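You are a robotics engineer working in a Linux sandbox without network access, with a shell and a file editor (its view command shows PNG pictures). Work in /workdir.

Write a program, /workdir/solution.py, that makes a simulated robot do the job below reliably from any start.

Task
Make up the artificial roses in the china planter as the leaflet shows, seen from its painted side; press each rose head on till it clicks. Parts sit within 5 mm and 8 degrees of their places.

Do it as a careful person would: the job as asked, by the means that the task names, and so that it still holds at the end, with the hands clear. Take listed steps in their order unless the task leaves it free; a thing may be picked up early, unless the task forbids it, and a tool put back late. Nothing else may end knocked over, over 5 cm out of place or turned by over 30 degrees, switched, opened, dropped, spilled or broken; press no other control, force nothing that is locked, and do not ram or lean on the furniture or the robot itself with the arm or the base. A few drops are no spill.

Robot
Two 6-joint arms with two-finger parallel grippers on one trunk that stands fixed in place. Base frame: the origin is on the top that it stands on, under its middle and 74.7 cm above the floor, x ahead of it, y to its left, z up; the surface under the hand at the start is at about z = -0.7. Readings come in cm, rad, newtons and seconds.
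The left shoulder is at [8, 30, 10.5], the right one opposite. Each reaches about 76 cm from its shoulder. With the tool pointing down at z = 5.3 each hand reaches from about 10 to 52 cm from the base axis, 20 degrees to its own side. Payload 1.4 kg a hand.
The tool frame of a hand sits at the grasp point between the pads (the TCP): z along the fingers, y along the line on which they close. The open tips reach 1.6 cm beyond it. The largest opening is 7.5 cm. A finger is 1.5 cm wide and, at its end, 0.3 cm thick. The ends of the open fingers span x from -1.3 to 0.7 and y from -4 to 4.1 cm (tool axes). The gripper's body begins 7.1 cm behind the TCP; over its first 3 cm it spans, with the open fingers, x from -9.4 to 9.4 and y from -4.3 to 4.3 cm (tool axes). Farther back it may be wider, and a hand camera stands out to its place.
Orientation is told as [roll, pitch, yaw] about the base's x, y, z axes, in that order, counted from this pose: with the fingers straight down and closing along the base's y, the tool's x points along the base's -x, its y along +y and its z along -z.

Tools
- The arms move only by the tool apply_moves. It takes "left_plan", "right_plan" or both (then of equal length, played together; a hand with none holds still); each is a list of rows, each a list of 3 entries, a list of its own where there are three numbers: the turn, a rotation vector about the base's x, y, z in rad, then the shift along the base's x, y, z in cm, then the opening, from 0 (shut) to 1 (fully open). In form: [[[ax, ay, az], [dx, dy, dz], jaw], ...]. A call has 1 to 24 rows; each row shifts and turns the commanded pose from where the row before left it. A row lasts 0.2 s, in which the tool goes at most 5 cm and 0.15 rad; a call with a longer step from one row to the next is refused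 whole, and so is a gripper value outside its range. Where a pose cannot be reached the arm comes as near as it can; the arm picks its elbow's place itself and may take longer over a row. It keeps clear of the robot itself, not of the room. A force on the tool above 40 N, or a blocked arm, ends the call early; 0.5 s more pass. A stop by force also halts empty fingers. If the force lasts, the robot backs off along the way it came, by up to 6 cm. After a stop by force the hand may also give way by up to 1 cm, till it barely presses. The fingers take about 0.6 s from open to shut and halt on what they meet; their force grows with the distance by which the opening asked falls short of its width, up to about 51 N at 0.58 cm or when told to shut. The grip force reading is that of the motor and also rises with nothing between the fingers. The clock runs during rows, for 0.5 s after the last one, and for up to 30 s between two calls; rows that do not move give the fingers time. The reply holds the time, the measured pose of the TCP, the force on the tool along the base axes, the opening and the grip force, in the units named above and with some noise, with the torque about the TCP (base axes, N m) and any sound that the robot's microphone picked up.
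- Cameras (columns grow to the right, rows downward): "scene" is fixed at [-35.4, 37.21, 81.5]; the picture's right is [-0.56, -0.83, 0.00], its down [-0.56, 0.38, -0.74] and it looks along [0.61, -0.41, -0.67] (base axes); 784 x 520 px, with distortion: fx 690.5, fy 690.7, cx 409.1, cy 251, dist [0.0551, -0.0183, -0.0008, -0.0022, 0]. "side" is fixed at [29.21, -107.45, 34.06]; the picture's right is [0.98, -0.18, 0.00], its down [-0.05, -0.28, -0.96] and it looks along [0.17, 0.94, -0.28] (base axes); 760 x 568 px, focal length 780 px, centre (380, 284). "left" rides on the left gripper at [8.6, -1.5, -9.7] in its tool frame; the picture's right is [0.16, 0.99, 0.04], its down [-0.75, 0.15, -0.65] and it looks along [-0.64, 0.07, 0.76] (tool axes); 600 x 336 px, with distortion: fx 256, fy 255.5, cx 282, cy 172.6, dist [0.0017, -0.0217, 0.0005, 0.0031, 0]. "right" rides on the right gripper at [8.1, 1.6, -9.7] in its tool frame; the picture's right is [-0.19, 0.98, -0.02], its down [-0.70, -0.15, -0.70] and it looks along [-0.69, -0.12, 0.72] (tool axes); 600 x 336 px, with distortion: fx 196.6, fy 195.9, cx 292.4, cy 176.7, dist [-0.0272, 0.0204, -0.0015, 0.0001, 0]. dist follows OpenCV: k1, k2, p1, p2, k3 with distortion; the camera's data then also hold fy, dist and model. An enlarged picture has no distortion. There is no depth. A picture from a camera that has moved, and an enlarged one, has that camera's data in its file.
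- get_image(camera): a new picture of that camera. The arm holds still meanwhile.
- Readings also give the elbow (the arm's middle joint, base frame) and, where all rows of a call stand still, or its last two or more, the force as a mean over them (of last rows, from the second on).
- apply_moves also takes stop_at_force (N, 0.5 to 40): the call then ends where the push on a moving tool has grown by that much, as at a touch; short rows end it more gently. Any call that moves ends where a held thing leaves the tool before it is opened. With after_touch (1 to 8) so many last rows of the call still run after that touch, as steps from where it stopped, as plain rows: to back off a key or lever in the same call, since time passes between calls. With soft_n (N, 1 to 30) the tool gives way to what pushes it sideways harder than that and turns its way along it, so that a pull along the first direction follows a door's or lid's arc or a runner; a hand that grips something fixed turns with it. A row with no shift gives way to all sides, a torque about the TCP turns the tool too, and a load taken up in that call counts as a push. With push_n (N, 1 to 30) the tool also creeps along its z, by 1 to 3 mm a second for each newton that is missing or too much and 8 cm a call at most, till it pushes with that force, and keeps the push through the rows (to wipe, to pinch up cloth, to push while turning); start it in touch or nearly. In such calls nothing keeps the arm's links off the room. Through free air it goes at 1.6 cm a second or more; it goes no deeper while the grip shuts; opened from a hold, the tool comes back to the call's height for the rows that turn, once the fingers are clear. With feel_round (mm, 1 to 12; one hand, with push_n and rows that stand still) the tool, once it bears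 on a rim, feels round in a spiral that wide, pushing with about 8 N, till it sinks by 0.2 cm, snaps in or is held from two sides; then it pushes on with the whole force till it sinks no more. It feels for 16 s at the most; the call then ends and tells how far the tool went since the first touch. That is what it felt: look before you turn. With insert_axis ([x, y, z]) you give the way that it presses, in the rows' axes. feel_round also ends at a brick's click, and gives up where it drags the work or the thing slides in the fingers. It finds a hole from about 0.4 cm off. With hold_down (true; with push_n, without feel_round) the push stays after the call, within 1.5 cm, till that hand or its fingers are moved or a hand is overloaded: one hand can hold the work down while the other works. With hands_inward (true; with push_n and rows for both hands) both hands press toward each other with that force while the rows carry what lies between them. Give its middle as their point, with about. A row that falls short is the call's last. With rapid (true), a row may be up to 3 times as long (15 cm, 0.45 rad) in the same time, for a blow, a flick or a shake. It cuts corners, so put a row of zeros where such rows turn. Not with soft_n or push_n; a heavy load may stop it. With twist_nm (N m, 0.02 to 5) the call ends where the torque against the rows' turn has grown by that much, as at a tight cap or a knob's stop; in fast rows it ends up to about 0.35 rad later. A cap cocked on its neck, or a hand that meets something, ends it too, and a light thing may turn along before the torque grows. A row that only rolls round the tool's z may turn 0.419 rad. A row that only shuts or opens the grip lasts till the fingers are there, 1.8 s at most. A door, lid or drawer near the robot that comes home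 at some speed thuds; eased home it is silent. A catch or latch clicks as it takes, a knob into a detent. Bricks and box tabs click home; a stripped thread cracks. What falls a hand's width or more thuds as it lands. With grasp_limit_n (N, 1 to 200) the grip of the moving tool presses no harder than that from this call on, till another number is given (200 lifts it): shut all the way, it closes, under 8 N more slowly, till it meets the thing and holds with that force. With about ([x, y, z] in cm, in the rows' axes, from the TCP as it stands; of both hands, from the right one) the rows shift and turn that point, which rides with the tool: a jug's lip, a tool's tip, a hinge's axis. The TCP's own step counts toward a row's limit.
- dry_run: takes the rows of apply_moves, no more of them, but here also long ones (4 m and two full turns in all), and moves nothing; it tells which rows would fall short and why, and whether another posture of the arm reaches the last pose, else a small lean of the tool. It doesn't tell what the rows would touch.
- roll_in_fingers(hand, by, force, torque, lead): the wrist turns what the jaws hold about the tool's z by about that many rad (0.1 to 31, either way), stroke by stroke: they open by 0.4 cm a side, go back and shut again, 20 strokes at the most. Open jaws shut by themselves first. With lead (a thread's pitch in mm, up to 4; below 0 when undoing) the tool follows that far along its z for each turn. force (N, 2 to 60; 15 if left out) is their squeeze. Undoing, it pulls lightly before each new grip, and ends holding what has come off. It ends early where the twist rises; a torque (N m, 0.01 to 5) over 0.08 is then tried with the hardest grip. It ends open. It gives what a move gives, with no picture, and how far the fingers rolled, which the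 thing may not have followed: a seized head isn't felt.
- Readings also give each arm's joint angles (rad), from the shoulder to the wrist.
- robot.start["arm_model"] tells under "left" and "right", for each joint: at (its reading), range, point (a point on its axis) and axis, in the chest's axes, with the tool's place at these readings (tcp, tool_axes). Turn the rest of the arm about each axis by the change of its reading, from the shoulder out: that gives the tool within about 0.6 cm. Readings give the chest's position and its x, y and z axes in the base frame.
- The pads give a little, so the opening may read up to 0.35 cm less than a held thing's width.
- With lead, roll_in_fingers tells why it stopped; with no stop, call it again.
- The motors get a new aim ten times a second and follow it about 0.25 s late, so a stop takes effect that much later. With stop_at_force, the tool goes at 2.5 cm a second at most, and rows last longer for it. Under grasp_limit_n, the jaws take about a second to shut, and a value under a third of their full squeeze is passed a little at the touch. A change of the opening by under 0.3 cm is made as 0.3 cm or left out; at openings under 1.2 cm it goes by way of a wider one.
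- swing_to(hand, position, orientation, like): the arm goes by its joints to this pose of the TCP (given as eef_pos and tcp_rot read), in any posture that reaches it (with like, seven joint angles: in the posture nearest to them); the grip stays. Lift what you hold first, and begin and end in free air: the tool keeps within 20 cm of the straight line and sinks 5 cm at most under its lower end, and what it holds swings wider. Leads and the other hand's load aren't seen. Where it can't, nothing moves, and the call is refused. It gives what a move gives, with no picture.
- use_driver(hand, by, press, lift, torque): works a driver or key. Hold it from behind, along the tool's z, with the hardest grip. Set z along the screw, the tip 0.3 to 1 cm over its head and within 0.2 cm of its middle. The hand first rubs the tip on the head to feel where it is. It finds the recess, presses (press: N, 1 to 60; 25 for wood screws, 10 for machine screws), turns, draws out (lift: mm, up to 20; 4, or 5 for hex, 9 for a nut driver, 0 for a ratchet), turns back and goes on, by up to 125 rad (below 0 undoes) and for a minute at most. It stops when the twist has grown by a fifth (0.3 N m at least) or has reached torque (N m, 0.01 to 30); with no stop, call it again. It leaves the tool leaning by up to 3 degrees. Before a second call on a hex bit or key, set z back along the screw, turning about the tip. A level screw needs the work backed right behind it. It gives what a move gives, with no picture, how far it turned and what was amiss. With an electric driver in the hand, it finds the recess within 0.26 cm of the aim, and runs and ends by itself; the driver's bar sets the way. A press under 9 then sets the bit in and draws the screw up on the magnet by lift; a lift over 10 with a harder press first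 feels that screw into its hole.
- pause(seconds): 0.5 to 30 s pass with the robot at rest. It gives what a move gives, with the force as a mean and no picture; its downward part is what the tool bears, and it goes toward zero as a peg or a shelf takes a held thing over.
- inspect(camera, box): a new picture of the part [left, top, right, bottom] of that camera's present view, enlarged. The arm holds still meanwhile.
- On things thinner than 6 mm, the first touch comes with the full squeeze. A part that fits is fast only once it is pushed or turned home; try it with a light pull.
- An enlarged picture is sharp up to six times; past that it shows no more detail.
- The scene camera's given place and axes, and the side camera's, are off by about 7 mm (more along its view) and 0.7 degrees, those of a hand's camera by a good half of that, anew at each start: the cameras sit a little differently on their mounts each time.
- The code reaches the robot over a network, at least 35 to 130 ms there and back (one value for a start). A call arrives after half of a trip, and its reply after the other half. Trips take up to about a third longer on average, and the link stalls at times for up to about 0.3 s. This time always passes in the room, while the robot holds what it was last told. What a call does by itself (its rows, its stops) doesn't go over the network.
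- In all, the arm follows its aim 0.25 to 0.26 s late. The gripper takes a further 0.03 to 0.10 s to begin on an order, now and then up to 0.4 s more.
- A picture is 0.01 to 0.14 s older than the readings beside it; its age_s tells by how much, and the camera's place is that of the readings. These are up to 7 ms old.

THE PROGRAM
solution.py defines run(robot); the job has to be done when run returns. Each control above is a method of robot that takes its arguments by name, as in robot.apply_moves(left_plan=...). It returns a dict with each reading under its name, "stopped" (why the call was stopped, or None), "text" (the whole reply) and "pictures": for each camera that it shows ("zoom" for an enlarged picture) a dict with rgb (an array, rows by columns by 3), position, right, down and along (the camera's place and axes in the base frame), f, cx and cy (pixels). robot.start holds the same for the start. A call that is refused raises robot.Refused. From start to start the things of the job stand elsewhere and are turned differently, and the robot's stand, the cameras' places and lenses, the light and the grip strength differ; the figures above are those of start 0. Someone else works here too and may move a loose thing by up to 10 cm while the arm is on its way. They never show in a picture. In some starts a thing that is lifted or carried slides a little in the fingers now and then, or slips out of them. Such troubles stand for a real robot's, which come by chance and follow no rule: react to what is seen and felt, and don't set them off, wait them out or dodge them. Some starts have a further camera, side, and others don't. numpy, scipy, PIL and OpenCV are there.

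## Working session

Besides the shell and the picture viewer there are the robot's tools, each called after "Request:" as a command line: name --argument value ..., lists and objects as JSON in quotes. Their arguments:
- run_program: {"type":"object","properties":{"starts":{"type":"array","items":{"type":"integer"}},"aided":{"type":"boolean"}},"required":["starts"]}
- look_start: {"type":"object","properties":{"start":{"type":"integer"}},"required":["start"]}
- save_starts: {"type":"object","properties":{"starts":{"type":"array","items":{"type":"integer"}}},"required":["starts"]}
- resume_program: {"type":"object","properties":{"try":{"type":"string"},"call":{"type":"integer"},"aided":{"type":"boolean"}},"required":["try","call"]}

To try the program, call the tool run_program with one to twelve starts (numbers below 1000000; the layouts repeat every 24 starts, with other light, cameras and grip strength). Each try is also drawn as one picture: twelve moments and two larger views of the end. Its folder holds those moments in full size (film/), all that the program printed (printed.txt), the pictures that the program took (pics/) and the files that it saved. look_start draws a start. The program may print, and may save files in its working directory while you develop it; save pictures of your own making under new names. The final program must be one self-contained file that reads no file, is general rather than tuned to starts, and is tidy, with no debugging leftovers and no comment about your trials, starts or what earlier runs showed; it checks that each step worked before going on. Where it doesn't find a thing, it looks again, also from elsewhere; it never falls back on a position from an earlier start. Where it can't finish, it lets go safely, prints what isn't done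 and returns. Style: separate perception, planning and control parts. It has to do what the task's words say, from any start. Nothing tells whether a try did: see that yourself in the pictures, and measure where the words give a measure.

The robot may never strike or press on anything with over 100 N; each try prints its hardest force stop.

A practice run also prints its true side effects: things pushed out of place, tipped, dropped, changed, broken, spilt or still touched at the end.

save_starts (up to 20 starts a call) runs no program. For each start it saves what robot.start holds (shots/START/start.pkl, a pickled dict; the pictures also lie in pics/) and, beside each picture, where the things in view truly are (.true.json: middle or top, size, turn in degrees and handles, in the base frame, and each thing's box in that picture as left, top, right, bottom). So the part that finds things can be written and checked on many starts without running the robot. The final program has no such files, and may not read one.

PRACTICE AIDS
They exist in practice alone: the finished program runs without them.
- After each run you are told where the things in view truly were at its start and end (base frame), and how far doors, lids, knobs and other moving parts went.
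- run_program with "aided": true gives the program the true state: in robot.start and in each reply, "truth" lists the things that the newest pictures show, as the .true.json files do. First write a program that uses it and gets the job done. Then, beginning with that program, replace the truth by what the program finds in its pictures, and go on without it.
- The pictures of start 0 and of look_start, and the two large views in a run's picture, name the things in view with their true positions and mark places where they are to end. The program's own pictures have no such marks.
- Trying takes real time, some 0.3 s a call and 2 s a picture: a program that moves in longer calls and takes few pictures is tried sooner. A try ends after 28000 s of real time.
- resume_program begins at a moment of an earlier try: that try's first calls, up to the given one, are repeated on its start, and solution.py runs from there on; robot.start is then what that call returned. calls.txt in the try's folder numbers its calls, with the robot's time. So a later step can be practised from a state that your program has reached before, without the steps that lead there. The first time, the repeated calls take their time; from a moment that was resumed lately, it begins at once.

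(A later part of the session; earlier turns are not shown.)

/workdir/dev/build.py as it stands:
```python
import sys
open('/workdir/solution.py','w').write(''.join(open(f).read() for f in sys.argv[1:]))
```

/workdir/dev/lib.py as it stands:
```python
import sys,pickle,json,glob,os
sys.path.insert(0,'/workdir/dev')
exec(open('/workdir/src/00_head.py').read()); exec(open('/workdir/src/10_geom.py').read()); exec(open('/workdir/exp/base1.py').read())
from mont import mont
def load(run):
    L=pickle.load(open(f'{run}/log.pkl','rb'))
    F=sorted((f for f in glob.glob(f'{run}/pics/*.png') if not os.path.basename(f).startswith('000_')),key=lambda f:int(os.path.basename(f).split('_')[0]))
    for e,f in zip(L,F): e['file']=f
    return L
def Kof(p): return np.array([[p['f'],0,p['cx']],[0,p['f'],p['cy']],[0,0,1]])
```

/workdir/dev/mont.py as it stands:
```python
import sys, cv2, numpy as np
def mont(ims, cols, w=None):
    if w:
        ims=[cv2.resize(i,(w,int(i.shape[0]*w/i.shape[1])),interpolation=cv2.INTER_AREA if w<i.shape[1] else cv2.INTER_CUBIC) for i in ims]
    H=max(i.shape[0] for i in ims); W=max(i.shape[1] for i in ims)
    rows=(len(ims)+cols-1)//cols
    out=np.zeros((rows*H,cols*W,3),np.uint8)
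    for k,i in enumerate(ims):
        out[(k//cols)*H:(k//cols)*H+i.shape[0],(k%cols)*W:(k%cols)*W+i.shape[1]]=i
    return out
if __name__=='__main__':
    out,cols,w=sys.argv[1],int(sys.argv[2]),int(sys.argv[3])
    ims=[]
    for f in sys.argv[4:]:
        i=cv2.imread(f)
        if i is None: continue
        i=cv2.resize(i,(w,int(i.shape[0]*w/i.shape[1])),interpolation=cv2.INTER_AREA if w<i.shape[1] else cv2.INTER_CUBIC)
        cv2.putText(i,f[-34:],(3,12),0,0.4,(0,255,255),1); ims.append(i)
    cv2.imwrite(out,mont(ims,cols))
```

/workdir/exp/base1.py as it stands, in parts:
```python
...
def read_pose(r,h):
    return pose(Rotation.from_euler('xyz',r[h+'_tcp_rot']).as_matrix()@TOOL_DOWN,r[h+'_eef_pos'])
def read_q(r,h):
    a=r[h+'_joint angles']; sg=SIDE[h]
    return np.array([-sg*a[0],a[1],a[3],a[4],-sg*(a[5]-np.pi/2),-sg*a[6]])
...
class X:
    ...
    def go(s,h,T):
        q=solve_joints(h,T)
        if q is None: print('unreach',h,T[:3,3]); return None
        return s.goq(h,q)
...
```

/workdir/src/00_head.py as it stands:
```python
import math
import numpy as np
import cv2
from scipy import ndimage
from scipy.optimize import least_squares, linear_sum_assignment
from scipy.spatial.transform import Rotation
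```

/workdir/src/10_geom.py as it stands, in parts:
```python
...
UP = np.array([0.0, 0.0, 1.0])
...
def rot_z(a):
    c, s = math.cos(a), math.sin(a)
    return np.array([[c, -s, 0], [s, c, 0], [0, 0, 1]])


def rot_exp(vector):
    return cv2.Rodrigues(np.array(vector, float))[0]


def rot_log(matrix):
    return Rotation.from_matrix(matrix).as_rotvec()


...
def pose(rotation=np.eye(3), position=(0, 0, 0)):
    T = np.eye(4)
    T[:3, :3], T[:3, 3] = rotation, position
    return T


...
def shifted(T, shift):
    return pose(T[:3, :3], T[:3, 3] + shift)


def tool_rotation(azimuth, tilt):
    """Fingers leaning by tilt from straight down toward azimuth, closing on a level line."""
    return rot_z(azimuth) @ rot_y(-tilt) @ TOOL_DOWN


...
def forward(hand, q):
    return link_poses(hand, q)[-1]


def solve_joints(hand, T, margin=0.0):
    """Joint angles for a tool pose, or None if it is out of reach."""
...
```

```bash
cd /workdir; python3 dev/ana4.py runs/008* | sed 's/np.float64//g'
```

```text
runs/008_start0
post0 j1    3.2±1.3    3.5±2.5    3.2±1.8    4.9±2.9   -3.9±1.9   -3.1±1.3   -5.9±1.4   -3.4±2.3 n1  4.0±2.7 n3  4.4±2.0
post0 j2    8.1±3.2    7.5±1.8    6.5±3.3    5.5±2.7  -11.2±1.6  -11.9±2.5  -13.7±1.6  -13.4±4.0 n1 10.5±4.8 n3  9.3±3.8
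post0 j3    9.9±3.0    8.9±3.2   10.1±3.5   11.3±3.5   -9.8±2.3   -8.8±3.9  -10.6±4.7  -10.1±3.2 n1 10.9±4.5 n3  9.3±3.0
post0 j4    8.2±2.3    9.0±2.8    8.8±3.7    6.4±1.7   -9.8±2.3  -10.3±2.2  -11.8±2.8  -10.6±3.6 n1  8.3±3.6 n3 10.8±2.6
post0 j5    8.4±2.2    8.5±1.5    9.6±3.4   10.8±3.1   -3.3±0.5   -4.1±3.2   -8.8±3.6   -8.5±3.3 n1  8.3±3.3 n3  9.4±3.8
post0 j6    4.6±2.2    6.8±2.6    8.1±1.6    7.6±3.0   -3.0±3.1   -3.1±2.5   -1.9±2.3   -4.7±2.5 n1  5.9±3.5 n3  5.7±2.9
post1 j1    3.8±2.3    5.2±2.5    5.3±1.7    5.0±0.4   -4.5±1.6   -3.7±1.2   -4.4±1.8   -5.0±2.9 n1  5.0±2.3 n3  4.5±1.7
post1 j2    7.8±2.2    8.1±2.8    9.5±1.4   12.6±4.9  -13.1±1.1  -14.6±0.8  -17.0±2.1  -21.1±1.7 n1 14.1±5.2 n3 12.1±4.6
post1 j3   10.2±3.8   11.2±3.5   13.4±3.6   11.0±4.0   -3.2±4.6   -4.6±3.7   -8.2±4.0   -7.6±4.2 n1  9.7±5.0 n3  9.2±4.2
post1 j4    6.2±2.0    2.5±3.8    7.3±4.2    7.5±1.8  -11.2±4.2  -10.8±3.9  -13.3±2.0  -14.8±3.6 n1  9.2±4.7 n3  9.0±4.9
post1 j5    8.3±2.0    8.5±2.6    9.7±2.9    9.6±3.5   -4.3±3.3   -3.6±2.1   -7.7±4.8   -8.4±3.5 n1  7.6±3.9 n3  8.8±3.7
post1 j6    6.1±1.7    7.6±1.4    7.5±0.8    7.6±3.3   -3.4±2.5   -2.3±1.3   -2.8±2.6   -3.6±1.6 n1  5.1±3.2 n3  5.2±3.2
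[ 36.05 -60.12   1.02] -0.5 [-2.9  2.7  8.4] [ -0.9  25.1  29.2 -49.5  -4.2   3.2] [-0.06 -3.04 -1.24  0.26 -0.01  0.01]
[ 36.05 -60.12   0.99] -1.0 [-4.4  3.2 12.6] [ -0.9  33.8  37.7 -66.5  -4.2   3.2] [-0.31 -4.53 -1.95  0.35  0.02 -0.03]
[ 36.09 -60.09   0.95] -1.5 [-4.5  2.9 14.9] [ -2.   43.7  43.2 -79.9  -4.4   2. ] [-0.48 -5.49 -2.72  0.11  0.08 -0.  ]
[ 20.34 -65.99   1.21] 0.5 [-1.2  1.8  6.2] [ -3.4  10.   18.7 -27.4  12.2   4.1] [-0.14 -2.08 -1.12  0.03  0.1  -0.06]
[ 20.33 -66.     1.19] 0.0 [-0.9  3.8  8.4] [ -3.1  19.   28.6 -46.2  12.3   4.5] [ 0.23 -2.72 -1.17  0.27 -0.06 -0.01]
[ 20.32 -66.     1.16] -0.5 [-1.1  4.9 13. ] [ -2.8  28.6  37.5 -64.6  12.5   4.7] [ 0.31 -4.24 -2.09  0.25 -0.02 -0.03]
[ 20.29 -66.     1.16] -1.0 [-1.1  4.6 13.2] [ -1.6  47.6  31.3 -64.9  13.7   5.3] [ 0.28 -4.27 -2.21  0.19 -0.04 -0.03]
[ 20.3  -65.99   1.13] -1.5 [-1.9  8.3 17.6] [ -2.   57.9  39.3 -83.3  13.5   5. ] [ 0.51 -5.6  -2.29  0.64 -0.08 -0.04]
kp free [(22.6), (10.3), (38.9), (-0.9), (2.4), (3.0)] press [(-14.6), (121.8), (80.5), (6.6), (0.2), (5.7)]
runs/008_start24
post0 j1    2.5±1.9    5.1±1.0    4.2±2.5    5.4±2.6   -2.4±1.4   -4.1±1.4   -4.5±1.3   -4.0±2.8 n1  4.3±1.7 n3  4.9±2.2
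post0 j2    8.8±1.9    8.8±2.5    7.9±1.3    6.8±2.5  -10.8±2.0  -12.2±2.3  -10.3±2.1  -12.2±3.1 n1  9.8±3.6 n3 10.0±2.8
post0 j3    6.6±0.7    7.8±3.4    9.4±3.9    8.2±4.5   -9.5±3.3  -10.2±3.2  -13.1±3.2  -12.1±3.4 n1 10.9±4.0 n3  9.3±4.1
post0 j4    9.3±2.7    9.6±2.7    8.7±3.9    9.8±1.6   -6.7±0.9   -8.1±3.4  -12.2±2.7  -13.3±2.7 n1  9.3±3.2 n3 11.0±3.7
post0 j5    7.0±2.3    5.8±2.9    9.2±3.3    8.5±2.6   -4.7±1.8   -7.9±1.6  -10.1±2.5   -9.7±2.5 n1  8.1±2.9 n3  9.5±2.8
post0 j6    4.4±2.5    4.1±2.3    4.7±3.0    6.3±3.0   -5.5±1.4   -5.5±1.5   -6.9±1.1   -5.7±2.3 n1  5.5±2.5 n3  5.4±2.7
post1 j1    2.6±1.5    4.3±1.7    4.9±1.4    6.0±3.6   -4.8±0.6   -5.1±1.9   -5.8±2.1   -5.9±2.4 n1  5.6±2.3 n3  4.4±1.4
post1 j2   10.1±1.9   12.5±2.0   12.7±2.4   15.0±5.1  -11.9±0.8  -13.6±1.2  -15.5±3.3  -15.9±1.6 n1 14.8±3.6 n3 13.0±2.5
post1 j3    7.2±3.1    8.1±2.2    7.1±3.4    6.3±3.4   -9.3±1.7  -10.9±4.1  -13.9±4.4  -11.9±4.0 n1  9.8±4.7 n3  9.9±4.5
post1 j4    7.1±3.1    8.7±2.8   10.5±3.9   11.4±4.3  -10.5±3.2   -8.1±3.9   -5.2±10.4  -10.9±4.7 n1  9.0±3.6 n3 10.8±4.5
post1 j5    7.2±2.3    5.1±1.7    6.1±2.7    6.2±2.9   -7.6±2.7   -8.7±2.4   -9.1±4.2  -13.3±4.7 n1  8.7±4.8 n3  8.6±4.0
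post1 j6    4.6±1.5    5.8±2.6    4.5±2.2    6.2±2.9   -3.9±1.9   -4.0±2.2   -5.6±2.8   -6.8±2.3 n1  5.9±2.7 n3  5.1±2.7
kp free [(21.4), (10.5), (40.4), (1.8), (1.4), (3.5)] press [(-129.1), (157.6), (81.5), (6.0), (3.3), (1.0)]
```

```bash
cd /workdir; cat > dev/ana4b.py <<'E'
from lib import *
for run in sys.argv[1:]:
    D=pickle.load(open(run+'/d.pkl','rb')); h='right'
    for k in(0,1):
        E=[e for e in D if e['k']==k][2:]
        for name,Q in(('pose',np.array([e['q1'] for e in E])),('joint',np.array([read_q(e['r'],h) for e in E]))):
            G=(np.array([e['a1'] for e in E])-Q)*1000; d=np.array([e['d'] for e in E]); S=np.sign(d)
            R=np.zeros_like(G); 
            for j in range(6):
                A=np.c_[np.ones(len(E)),S[:,j],S[:,j]*(abs(d[:,j])>.005),d[:,j]]; R[:,j]=G[:,j]-A@np.linalg.lstsq(A,G[:,j],rcond=None)[0]
            C=np.corrcoef(R.T)
            print(k,name,'sd',R.std(0).round(1),'lag1',np.array([np.corrcoef(R[1:,j],R[:-1,j])[0,1] for j in range(6)]).round(1),'c23 34 24 15 16 56',np.array([C[1,2],C[2,3],C[1,3],C[0,4],C[0,5],C[4,5]]).round(1))
            if name=='pose':
                X=np.array([forward(h,e['q1']+r/1000)[:3,3]-forward(h,e['q1'])[:3,3] for e,r in zip(E,R)]); print('   cart sd',X.std(0)); 
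                if k==1: print(R[:40,3].round(0))
E
python3 dev/ana4b.py runs/008*
```

```text
0 pose sd [2.1 2.9 3.6 3.  3.2 2.7] lag1 [ 0.  -0.1 -0.1 -0.   0.1  0. ] c23 34 24 15 16 56 [-0.5 -0.6  0.3  0.7  0.5  0.3]
   cart sd [0.071 0.055 0.095]
0 joint sd [2.  2.9 3.5 2.8 3.2 2.6] lag1 [ 0.1  0.  -0.1 -0.   0.   0.1] c23 34 24 15 16 56 [-0.5 -0.5  0.3  0.6  0.5  0.3]
1 pose sd [2.2 2.8 3.9 3.7 3.4 2.3] lag1 [ 0.1  0.3  0.1  0.2  0.1 -0.3] c23 34 24 15 16 56 [ 0.  -0.6 -0.1  0.4  0.5  0.4]
   cart sd [0.089 0.096 0.162]
[ 0.  5.  4. -1.  2.  1.  3.  0. -4. -1.  2. -1. -2.  1.  4.  3.  0. -3. -2.  5.  1. -2. -0. -2. -4.  6.  1. -1. -4. -0. -4. -2. 12.  1. -1. -1.  8.  0.  1.  2.]
1 joint sd [2.1 2.8 3.6 3.7 3.2 2.1] lag1 [ 0.   0.3  0.1  0.3  0.  -0.2] c23 34 24 15 16 56 [ 0.  -0.6 -0.2  0.4  0.5  0.4]
0 pose sd [2.2 2.4 3.4 3.2 2.7 2.5] lag1 [ 0.  -0.   0.   0.1 -0.1  0. ] c23 34 24 15 16 56 [-0.5 -0.5  0.3  0.6  0.6  0.4]
   cart sd [0.072 0.063 0.089]
0 joint sd [2.3 2.3 3.3 2.9 2.6 2.7] lag1 [ 0.1  0.   0.   0.1 -0.2  0. ] c23 34 24 15 16 56 [-0.4 -0.5  0.2  0.5  0.5  0.4]
1 pose sd [1.9 2.9 3.4 5.  3.6 2.5] lag1 [ 0.1 -0.2  0.2  0.2  0.2 -0. ] c23 34 24 15 16 56 [-0.3 -0.4  0.2  0.2  0.5  0.1]
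   cart sd [0.113 0.097 0.139]
[ 4.  2. -0. -1.  3. -3. -2. -5.  1.  2.  5. -3. -0. -7. -0. -4. -3.  5. -4. -2. -1. -4.  5.  2.  7.  3. -0.  2. -4. -7.  0. -9. -2.  1.  3. -1.  5. -4. -3. -1.]
1 joint sd [1.9 3.  3.3 4.9 3.2 2.3] lag1 [ 0.1 -0.2  0.2  0.2  0.3 -0.1] c23 34 24 15 16 56 [-0.4 -0.3  0.2  0.1  0.5 -0. ]
```

```bash
cd /workdir; cat > exp/e5.py <<'E'
def run(robot):
    x=X(robot); h='right'; rng=np.random.default_rng(0)
    rd=lambda:solve_joints(h,read_pose(x.r,h),-.1)
    def to(q,ts,**k):
        q0=x.q[h]; Ts=[forward(h,q0+(q-q0)*t) for t in np.r_[0,ts]]
        rows=[[list(np.round(rot_log(b[:3,:3]@a[:3,:3].T),7)),list(np.round(b[:3,3]-a[:3,3],6)),x.jaw[h]] for a,b in zip(Ts,Ts[1:])]
        x.q[h]=q; x.rows(h,rows,**k)
    T=pose(tool_rotation(0.3,0.6),[38,-25,22]); x.go(h,T); qc=x.q[h]
    dd=np.array([1,1,-1,1,1,1])*.022; dz=solve_joints(h,shifted(T,UP*1.0))-qc
    for name,d,ts,k in (('n1',dd,[1],{}),('still',dd,[1,1,1],{}),('tiny',dd,[.5,.8,.95,.995,1],{}),('n8',dd,np.arange(1,9)/8,{}),('force',dd,[.5,1],dict(stop_at_force=30)),('z',None,[1],{})):
        G=[];Xs=[]
        for i in range(30):
            s=(-1)**i; to(qc+s*d if d is not None else solve_joints(h,shifted(T,np.array([1,1,1])*s)),ts,**k); G.append(x.q[h]-rd()); A=forward(h,x.q[h]);B=read_pose(x.r,h); Xs.append(np.r_[10*(B[:3,3]-A[:3,3]),1000*rot_log(B[:3,:3]@A[:3,:3].T)])
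        G=np.array(G)[2:]*1000; Xs=np.array(Xs)[2:]
        print(name,G[::2].mean(0).round(1),G[1::2].mean(0).round(1),((G[::2].std(0)+G[1::2].std(0))/2).round(1),((Xs[::2].std(0)+Xs[1::2].std(0))/2).round(2))
E
python3 dev/build.py src/00_head.py src/10_geom.py exp/base1.py exp/e5.py
```

```text
(no output)
```

Request:
run_program --starts '[0]' --aided true

```text
start 0: the program ran to its end; ended at 230 s after 181 calls; force stops 0; side effects: none; picture: runs/009_start0/film.png
truly, at the start (base frame, cm): china planter middle [39.2, -20.8, 2.2], turned -81.0 degrees; stem block middle [23.0, -24.7, 2.4], turned -71.0 degrees; short flower stem middle [40.9, 13.1, 5.7], turned -80.0 degrees; medium flower stem middle [42.4, 5.0, 7.4], turned -80.0 degrees; leaf pair middle [50.2, 3.3, 0.2], turned -171.0 degrees; long flower stem middle [39.2, 21.3, 9.1], turned -80.0 degrees; leaf pair middle [14.9, 14.4, 0.2], turned 76.0 degrees; medium flower stem middle [40.2, 17.2, 7.4], turned -80.0 degrees; leaf pair middle [24.5, 30.1, 0.2], turned -115.0 degrees; short flower stem middle [41.6, 9.1, 5.7], turned -80.0 degrees; yellow rose head middle [50.1, -20.1, 1.0], turned 112.0 degrees; white rose head middle [63.2, -41.9, 1.0], turned 136.0 degrees; blue rose head middle [34.6, -36.6, 1.0], turned 9.0 degrees; red rose head middle [56.5, -33.3, 1.0], turned 170.0 degrees; pink rose head middle [31.6, -48.1, 1.0], turned -133.0 degrees; rose planter leaflet middle [67.7, -8.5, 13.1], turned -79.0 degrees
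truly, at the end (base frame, cm): china planter middle [39.2, -20.8, 2.2], turned -81.0 degrees; stem block middle [23.0, -24.7, 2.4], turned -71.0 degrees; short flower stem middle [40.9, 13.1, 5.7], turned -80.0 degrees; medium flower stem middle [42.4, 5.0, 7.4], turned -80.0 degrees; leaf pair middle [50.2, 3.3, 0.2], turned -171.0 degrees; long flower stem middle [39.2, 21.3, 9.1], turned -80.0 degrees; leaf pair middle [14.9, 14.4, 0.2], turned 76.0 degrees; medium flower stem middle [40.2, 17.2, 7.4], turned -80.0 degrees; leaf pair middle [24.5, 30.1, 0.2], turned -115.0 degrees; short flower stem middle [41.6, 9.1, 5.7], turned -80.0 degrees; yellow rose head middle [50.1, -20.1, 1.0], turned 112.0 degrees; white rose head middle [63.2, -41.9, 1.0], turned 136.0 degrees; blue rose head middle [34.6, -36.6, 1.0], turned 9.0 degrees; red rose head middle [56.5, -33.3, 1.0], turned 170.0 degrees; pink rose head middle [31.6, -48.1, 1.0], turned -133.0 degrees; rose planter leaflet middle [67.7, -8.5, 13.1], turned -79.0 degrees
n1 [  1.7  11.8 -15.5  12.9   2.9   5.1] [ -8.4 -11.1   7.3  -7.5 -11.5  -5.1] [1.7 2.8 3.6 2.3 2.4 2.3] [0.58 0.41 0.49 2.   1.7  2.08]
still [  1.3  10.3 -12.8  11.4   4.2   4.7] [ -8.7 -11.2   8.4  -8.4 -12.3  -5.1] [2.3 3.7 5.1 3.1 2.5 2.6] [0.66 0.58 0.63 1.68 1.72 1.97]
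tiny [ 7.1  6.  -7.4 11.1 10.   9.9] [ -1.5 -16.6  17.6 -15.5  -7.6  -0.6] [1.9 3.2 5.2 3.8 2.1 2.4] [0.4  0.58 0.64 1.69 2.06 1.66]
n8 [ 9.8  4.7 -3.5  9.1 10.6 12.9] [ -1.8 -19.8  23.4 -19.3 -10.9  -0.2] [2.1 2.8 3.1 2.8 2.6 2.2] [0.4  0.42 0.4  1.73 2.5  1.41]
force [ 9.2  0.5  1.9  2.8  8.5 12.6] [ -1.2 -19.3  23.4 -18.4  -9.8  -0.4] [1.9 2.6 3.3 2.6 2.6 2. ] [0.43 0.39 0.4  2.13 1.99 1.68]
z [ 9.3 -2.9  8.7  2.1  7.2 10. ] [ -0.5 -25.1  31.3 -19.2  -6.9   0.2] [3.2 3.  3.1 3.7 2.1 2.9] [0.97 0.87 0.71 0.72 1.37 0.89]
```

```bash
cd /workdir; cat > exp/e5.py <<'E'
def run(robot):
    x=X(robot); h='right'; rng=np.random.default_rng(0)
    rd=lambda:solve_joints(h,read_pose(x.r,h),-.1)
    st={'T':read_pose(x.r,h)}
    def to(q,ts,**k):
        q0=x.q[h]; rows=[]
        for t in ts:
            b=forward(h,q0+(q-q0)*t); a=st['T']; w=np.round(rot_log(b[:3,:3]@a[:3,:3].T),3); d=np.round(b[:3,3]-a[:3,3],2)
            rows.append([list(w),list(d),1]); st['T']=pose(rot_exp(w)@a[:3,:3],a[:3,3]+d)
        x.q[h]=solve_joints(h,st['T']); x.rows(h,rows,**k)
    T=pose(tool_rotation(0.3,0.6),[38,-25,22]); qc=solve_joints(h,T); to(qc,np.arange(1,11)/10)
    def rec():
        A=st['T'];B=read_pose(x.r,h); return np.r_[1000*(x.q[h]-rd()),10*(B[:3,3]-A[:3,3]),1000*rot_log(B[:3,:3]@A[:3,:3].T)]
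    dd=np.array([1,1,-1,1,1,1])
    for name,f in (('all3',lambda i:qc+dd*.003*i),('all8',lambda i:qc+dd*.008*i),('j4',lambda i:qc+np.eye(6)[3]*.003*i),('j5',lambda i:qc+np.eye(6)[4]*.003*i),('z2mm',lambda i:solve_joints(h,shifted(T,-UP*.2*i)))):
        for seq in(range(1,21),range(19,-1,-1)):
            G=[]
            for i in seq: to(f(i),[1]); G.append(rec())
            G=np.array(G)[10:]; print(name,G.mean(0)[:6].round(1),G.std(0).round(2))
    G=[]
    for i in range(40): to(qc+(-1)**i*dd*.022,[.5,.8,.95,.995,1]); G.append(rec())
    G=np.array(G); print(G[2:10].mean(0)[:6],G[-8:].mean(0)[:6])
E
python3 dev/build.py src/00_head.py src/10_geom.py exp/base1.py exp/e5.py
```

```text
(no output)
```

Request:
run_program --starts '[0]' --aided true

```text
start 0: the program ran to its end; ended at 227 s after 241 calls; force stops 0; side effects: none; picture: runs/010_start0/film.png
truly, at the start (base frame, cm): china planter middle [39.2, -20.8, 2.2], turned -81.0 degrees; stem block middle [23.0, -24.7, 2.4], turned -71.0 degrees; short flower stem middle [40.9, 13.1, 5.7], turned -80.0 degrees; medium flower stem middle [42.4, 5.0, 7.4], turned -80.0 degrees; leaf pair middle [50.2, 3.3, 0.2], turned -171.0 degrees; long flower stem middle [39.2, 21.3, 9.1], turned -80.0 degrees; leaf pair middle [14.9, 14.4, 0.2], turned 76.0 degrees; medium flower stem middle [40.2, 17.2, 7.4], turned -80.0 degrees; leaf pair middle [24.5, 30.1, 0.2], turned -115.0 degrees; short flower stem middle [41.6, 9.1, 5.7], turned -80.0 degrees; yellow rose head middle [50.1, -20.1, 1.0], turned 112.0 degrees; white rose head middle [63.2, -41.9, 1.0], turned 136.0 degrees; blue rose head middle [34.6, -36.6, 1.0], turned 9.0 degrees; red rose head middle [56.5, -33.3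, 1.0], turned 170.0 degrees; pink rose head middle [31.6, -48.1, 1.0], turned -133.0 degrees; rose planter leaflet middle [67.7, -8.5, 13.1], turned -79.0 degrees
truly, at the end (base frame, cm): china planter middle [39.2, -20.8, 2.2], turned -81.0 degrees; stem block middle [23.0, -24.7, 2.4], turned -71.0 degrees; short flower stem middle [40.9, 13.1, 5.7], turned -80.0 degrees; medium flower stem middle [42.4, 5.0, 7.4], turned -80.0 degrees; leaf pair middle [50.2, 3.3, 0.2], turned -171.0 degrees; long flower stem middle [39.2, 21.3, 9.1], turned -80.0 degrees; leaf pair middle [14.9, 14.4, 0.2], turned 76.0 degrees; medium flower stem middle [40.2, 17.2, 7.4], turned -80.0 degrees; leaf pair middle [24.5, 30.1, 0.2], turned -115.0 degrees; short flower stem middle [41.6, 9.1, 5.7], turned -80.0 degrees; yellow rose head middle [50.1, -20.1, 1.0], turned 112.0 degrees; white rose head middle [63.2, -41.9, 1.0], turned 136.0 degrees; blue rose head middle [34.6, -36.6, 1.0], turned 9.0 degrees; red rose head middle [56.5, -33.3, 1.0], turned 170.0 degrees; pink rose head middle [31.6, -48.1, 1.0], turned -133.0 degrees; rose planter leaflet middle [67.7, -8.5, 13.1], turned -79.0 degrees
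all3 [  5.3   8.4 -12.6  10.9  11.    6.9] [2.33 2.09 2.63 3.25 3.69 1.77 0.46 0.27 0.18 2.73 2.59 1.48]
all3 [ -6.8 -17.3  16.6 -17.3 -11.4  -3.9] [1.74 3.49 4.27 2.73 2.08 1.89 0.57 0.35 0.3  1.16 2.06 1.24]
all8 [  3.1   9.8 -13.8  14.    9.5   6.5] [2.22 4.45 5.55 4.54 3.25 1.22 0.33 0.26 0.22 2.99 3.15 0.91]
all8 [ -4.7 -10.8   6.6 -11.8  -8.8  -2.9] [1.32 3.06 3.41 2.98 2.56 1.57 0.36 0.22 0.45 2.24 2.59 1.59]
j4 [-3.6 -3.1 -1.6 12.3 -4.6 -0.3] [1.15 0.4  0.93 2.48 0.97 0.78 0.61 0.24 0.34 0.73 2.58 1.01]
j4 [ -2.9  -2.5  -1.4 -10.9  -2.5  -0.7] [0.64 0.73 1.   3.41 0.86 0.44 0.63 0.17 0.29 0.86 3.26 0.63]
j5 [-1.2 -2.1 -1.2 -8.2 13.3 -0.4] [0.49 1.07 1.37 3.8  1.89 0.79 0.72 0.26 0.35 1.47 3.81 1.06]
j5 [ -2.3  -2.3  -1.4  -4.4 -10.3   2.7] [0.85 0.53 0.73 0.78 2.5  0.43 0.15 0.44 0.1  1.96 0.92 1.61]
z2mm [ -2.7 -11.4   9.5 -11.2  -9.4   1.2] [0.85 1.2  1.37 1.76 0.4  0.59 0.37 0.26 0.35 0.3  0.96 0.78]
z2mm [ -2.5   8.8 -14.8  14.3  -8.9   1.6] [1.13 1.31 1.81 1.31 1.07 0.94 0.29 0.25 0.49 0.58 1.64 0.58]
[-0.648 -1.773 -0.876 -1.138  0.845  0.467] [-0.895 -0.349 -2.555  0.307 -0.185  0.099]
```

```bash
cd /workdir; python3 - <<'E'
s=open('exp/e5.py').read()
s=s[:s.index("    for name,f in")]+'''    for name,f,j in (('j4 2',lambda i:qc+np.eye(6)[3]*.002*i,3),('j4 7',lambda i:qc+np.eye(6)[3]*.007*i,3),('j6 1',lambda i:qc+np.eye(6)[5]*.001*i,5),('j5 2',lambda i:qc+np.eye(6)[4]*.002*i,4),('y .3',lambda i:solve_joints(h,shifted(T,[0,.03*i,0])),7),('yaw',lambda i:solve_joints(h,pose(rot_z(.002*i)@T[:3,:3],T[:3,3])),11)):
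        G=[]; to(f(-12),[.5,1])
        for i in range(0,30): to(f(i),[1]); G.append(rec())
        print(name,' '.join('%.1f'%v for v in np.array(G)[:,j])); to(qc,[.3,.6,1])
'''
open('exp/e5.py','w').write(s)
E
python3 dev/build.py src/00_head.py src/10_geom.py exp/base1.py exp/e5.py
```

```text
(no output)
```

Request:
run_program --starts '[0]' --aided true

```text
start 0: the program ran to its end; ended at 160 s after 193 calls; force stops 0; side effects: none; picture: runs/011_start0/film.png
truly, at the start (base frame, cm): china planter middle [39.2, -20.8, 2.2], turned -81.0 degrees; stem block middle [23.0, -24.7, 2.4], turned -71.0 degrees; short flower stem middle [40.9, 13.1, 5.7], turned -80.0 degrees; medium flower stem middle [42.4, 5.0, 7.4], turned -80.0 degrees; leaf pair middle [50.2, 3.3, 0.2], turned -171.0 degrees; long flower stem middle [39.2, 21.3, 9.1], turned -80.0 degrees; leaf pair middle [14.9, 14.4, 0.2], turned 76.0 degrees; medium flower stem middle [40.2, 17.2, 7.4], turned -80.0 degrees; leaf pair middle [24.5, 30.1, 0.2], turned -115.0 degrees; short flower stem middle [41.6, 9.1, 5.7], turned -80.0 degrees; yellow rose head middle [50.1, -20.1, 1.0], turned 112.0 degrees; white rose head middle [63.2, -41.9, 1.0], turned 136.0 degrees; blue rose head middle [34.6, -36.6, 1.0], turned 9.0 degrees; red rose head middle [56.5, -33.3, 1.0], turned 170.0 degrees; pink rose head middle [31.6, -48.1, 1.0], turned -133.0 degrees; rose planter leaflet middle [67.7, -8.5, 13.1], turned -79.0 degrees
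truly, at the end (base frame, cm): china planter middle [39.2, -20.8, 2.2], turned -81.0 degrees; stem block middle [23.0, -24.7, 2.4], turned -71.0 degrees; short flower stem middle [40.9, 13.1, 5.7], turned -80.0 degrees; medium flower stem middle [42.4, 5.0, 7.4], turned -80.0 degrees; leaf pair middle [50.2, 3.3, 0.2], turned -171.0 degrees; long flower stem middle [39.2, 21.3, 9.1], turned -80.0 degrees; leaf pair middle [14.9, 14.4, 0.2], turned 76.0 degrees; medium flower stem middle [40.2, 17.2, 7.4], turned -80.0 degrees; leaf pair middle [24.5, 30.1, 0.2], turned -115.0 degrees; short flower stem middle [41.6, 9.1, 5.7], turned -80.0 degrees; yellow rose head middle [50.1, -20.1, 1.0], turned 112.0 degrees; white rose head middle [63.2, -41.9, 1.0], turned 136.0 degrees; blue rose head middle [34.6, -36.6, 1.0], turned 9.0 degrees; red rose head middle [56.5, -33.3, 1.0], turned 170.0 degrees; pink rose head middle [31.6, -48.1, 1.0], turned -133.0 degrees; rose planter leaflet middle [67.7, -8.5, 13.1], turned -79.0 degrees
j4 2 4.5 5.4 7.3 9.2 11.2 13.3 12.8 14.4 18.8 11.1 13.1 15.0 11.1 13.1 15.1 16.9 18.8 11.2 13.1 15.1 17.3 10.2 11.1 14.0 15.7 18.3 11.9 13.7 16.3 18.1
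j4 7 7.4 7.2 9.9 15.5 11.7 13.5 18.5 12.7 10.7 11.0 14.5 14.6 15.4 16.9 9.5 15.7 9.1 16.5 14.5 17.9 14.1 19.9 16.0 10.6 17.1 16.1 17.8 17.7 15.1 9.4
j6 1 3.8 5.1 6.5 9.5 11.2 11.2 5.2 4.2 5.7 7.1 8.2 1.6 3.7 4.7 5.7 6.8 8.1 8.1 3.7 4.8 6.8 8.2 8.2 6.3 8.0 9.3 9.7 7.7 8.2 9.2
j5 2 1.0 3.6 6.6 9.1 9.9 12.2 11.4 3.0 2.5 4.6 10.5 12.3 -0.8 3.5 3.4 6.0 8.1 9.9 12.2 -2.1 -1.0 1.2 3.7 7.0 9.4 11.2 13.4 6.7 8.3 10.5
y .3 -1.4 -1.7 -2.0 -1.4 -1.7 -2.0 -1.1 -1.4 -1.3 -1.6 -1.6 -1.0 -1.3 -1.6 -1.9 -1.5 -1.5 -1.8 -1.9 -0.7 -1.0 -0.5 -0.8 -1.1 -1.1 -0.9 -0.7 -0.5 -0.8 -0.3
yaw -6.2 -9.3 -11.3 -13.3 -12.5 -14.5 -4.1 -6.1 -7.3 -7.1 -9.1 -11.1 -13.1 -15.1 -4.5 -6.5 -8.5 -9.2 -9.2 -11.2 -13.2 -13.3 -8.7 -10.7 -8.3 -10.3 -12.3 -14.3 -5.7 -7.7
```

```bash
cd /workdir; cat > exp/e6.py <<'E'
def run(robot):
    x=X(robot); h='right'
    def mv(w=(0,0,0),d=(0,0,0),n=1): return x.rows(h,[[list(w),list(d),1]]*n)
    mv((0,-.1,0),(0,0,2),6)
    def series(name,f,n,key,j):
        o=[]
        for i in range(n): r=f(i); o.append(r[h+key][j])
        print(name,' '.join(str(v) for v in o))
    series('per y',lambda i:mv(d=(0,(-1)**i*1.0,0)),16,'_eef_pos',1)
    series('per pitch',lambda i:mv(w=(0,(-1)**i*.1,0)),16,'_tcp_rot',1)
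    mv(d=(0,1,0))
    series('jiggle y',lambda i:mv(d=(0,(-1)**i*.01,0)),12,'_eef_pos',1)
    series('y .01',lambda i:mv(d=(0,.01,0)),35,'_eef_pos',1)
    series('y .13',lambda i:mv(d=(0,.13,0)),20,'_eef_pos',1)
    mv(w=(0,-.1,0))
    series('jiggle p',lambda i:mv(w=(0,(-1)**i*.001,0)),12,'_tcp_rot',1)
    series('p .001',lambda i:mv(w=(0,-.001,0)),40,'_tcp_rot',1)
    series('p .013',lambda i:mv(w=(0,-.013,0)),20,'_tcp_rot',1)
E
python3 dev/build.py src/00_head.py src/10_geom.py exp/base1.py exp/e6.py
```

```text
(no output)
```

Request:
run_program --starts '[0]' --aided true

```text
start 0: the program ran to its end; ended at 140 s after 174 calls; force stops 0; side effects: none; picture: runs/012_start0/film.png
truly, at the start (base frame, cm): china planter middle [39.2, -20.8, 2.2], turned -81.0 degrees; stem block middle [23.0, -24.7, 2.4], turned -71.0 degrees; short flower stem middle [40.9, 13.1, 5.7], turned -80.0 degrees; medium flower stem middle [42.4, 5.0, 7.4], turned -80.0 degrees; leaf pair middle [50.2, 3.3, 0.2], turned -171.0 degrees; long flower stem middle [39.2, 21.3, 9.1], turned -80.0 degrees; leaf pair middle [14.9, 14.4, 0.2], turned 76.0 degrees; medium flower stem middle [40.2, 17.2, 7.4], turned -80.0 degrees; leaf pair middle [24.5, 30.1, 0.2], turned -115.0 degrees; short flower stem middle [41.6, 9.1, 5.7], turned -80.0 degrees; yellow rose head middle [50.1, -20.1, 1.0], turned 112.0 degrees; white rose head middle [63.2, -41.9, 1.0], turned 136.0 degrees; blue rose head middle [34.6, -36.6, 1.0], turned 9.0 degrees; red rose head middle [56.5, -33.3, 1.0], turned 170.0 degrees; pink rose head middle [31.6, -48.1, 1.0], turned -133.0 degrees; rose planter leaflet middle [67.7, -8.5, 13.1], turned -79.0 degrees
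truly, at the end (base frame, cm): china planter middle [39.2, -20.8, 2.2], turned -81.0 degrees; stem block middle [23.0, -24.7, 2.4], turned -71.0 degrees; short flower stem middle [40.9, 13.1, 5.7], turned -80.0 degrees; medium flower stem middle [42.4, 5.0, 7.4], turned -80.0 degrees; leaf pair middle [50.2, 3.3, 0.2], turned -171.0 degrees; long flower stem middle [39.2, 21.3, 9.1], turned -80.0 degrees; leaf pair middle [14.9, 14.4, 0.2], turned 76.0 degrees; medium flower stem middle [40.2, 17.2, 7.4], turned -80.0 degrees; leaf pair middle [24.5, 30.1, 0.2], turned -115.0 degrees; short flower stem middle [41.6, 9.1, 5.7], turned -80.0 degrees; yellow rose head middle [50.1, -20.1, 1.0], turned 112.0 degrees; white rose head middle [63.2, -41.9, 1.0], turned 136.0 degrees; blue rose head middle [34.6, -36.6, 1.0], turned 9.0 degrees; red rose head middle [56.5, -33.3, 1.0], turned 170.0 degrees; pink rose head middle [31.6, -48.1, 1.0], turned -133.0 degrees; rose planter leaflet middle [67.7, -8.5, 13.1], turned -79.0 degrees
per y -28.44 -29.41 -28.45 -29.23 -28.51 -29.29 -28.55 -29.29 -28.49 -29.42 -28.52 -29.38 -28.6 -29.42 -28.63 -29.4
per pitch -0.489 -0.562 -0.485 -0.564 -0.489 -0.562 -0.484 -0.561 -0.485 -0.562 -0.485 -0.56 -0.487 -0.562 -0.489 -0.558
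jiggle y -28.5 -28.5 -28.5 -28.46 -28.46 -28.47 -28.47 -28.44 -28.44 -28.44 -28.44 -28.45
y .01 -28.45 -28.45 -28.4 -28.4 -28.4 -28.4 -28.37 -28.37 -28.37 -28.38 -28.38 -28.38 -28.38 -28.33 -28.33 -28.33 -28.26 -28.26 -28.26 -28.26 -28.26 -28.26 -28.26 -28.26 -28.25 -28.25 -28.25 -28.25 -28.21 -28.21 -28.21 -28.21 -28.18 -28.04 -28.05
y .13 -28.0 -27.89 -27.66 -27.6 -27.53 -27.35 -27.24 -27.08 -26.92 -26.92 -26.76 -26.6 -26.48 -26.43 -26.25 -26.06 -25.94 -25.78 -25.71 -25.57
jiggle p -0.665 -0.665 -0.665 -0.665 -0.663 -0.663 -0.663 -0.663 -0.663 -0.663 -0.663 -0.663
p .001 -0.663 -0.663 -0.663 -0.663 -0.663 -0.663 -0.663 -0.663 -0.674 -0.674 -0.674 -0.675 -0.675 -0.675 -0.675 -0.679 -0.679 -0.679 -0.679 -0.679 -0.679 -0.683 -0.683 -0.683 -0.686 -0.686 -0.686 -0.689 -0.689 -0.689 -0.695 -0.693 -0.693 -0.693 -0.698 -0.698 -0.699 -0.699 -0.702 -0.701
p .013 -0.712 -0.73 -0.742 -0.756 -0.768 -0.784 -0.79 -0.805 -0.819 -0.829 -0.845 -0.859 -0.874 -0.883 -0.895 -0.907 -0.92 -0.933 -0.948 -0.96
```

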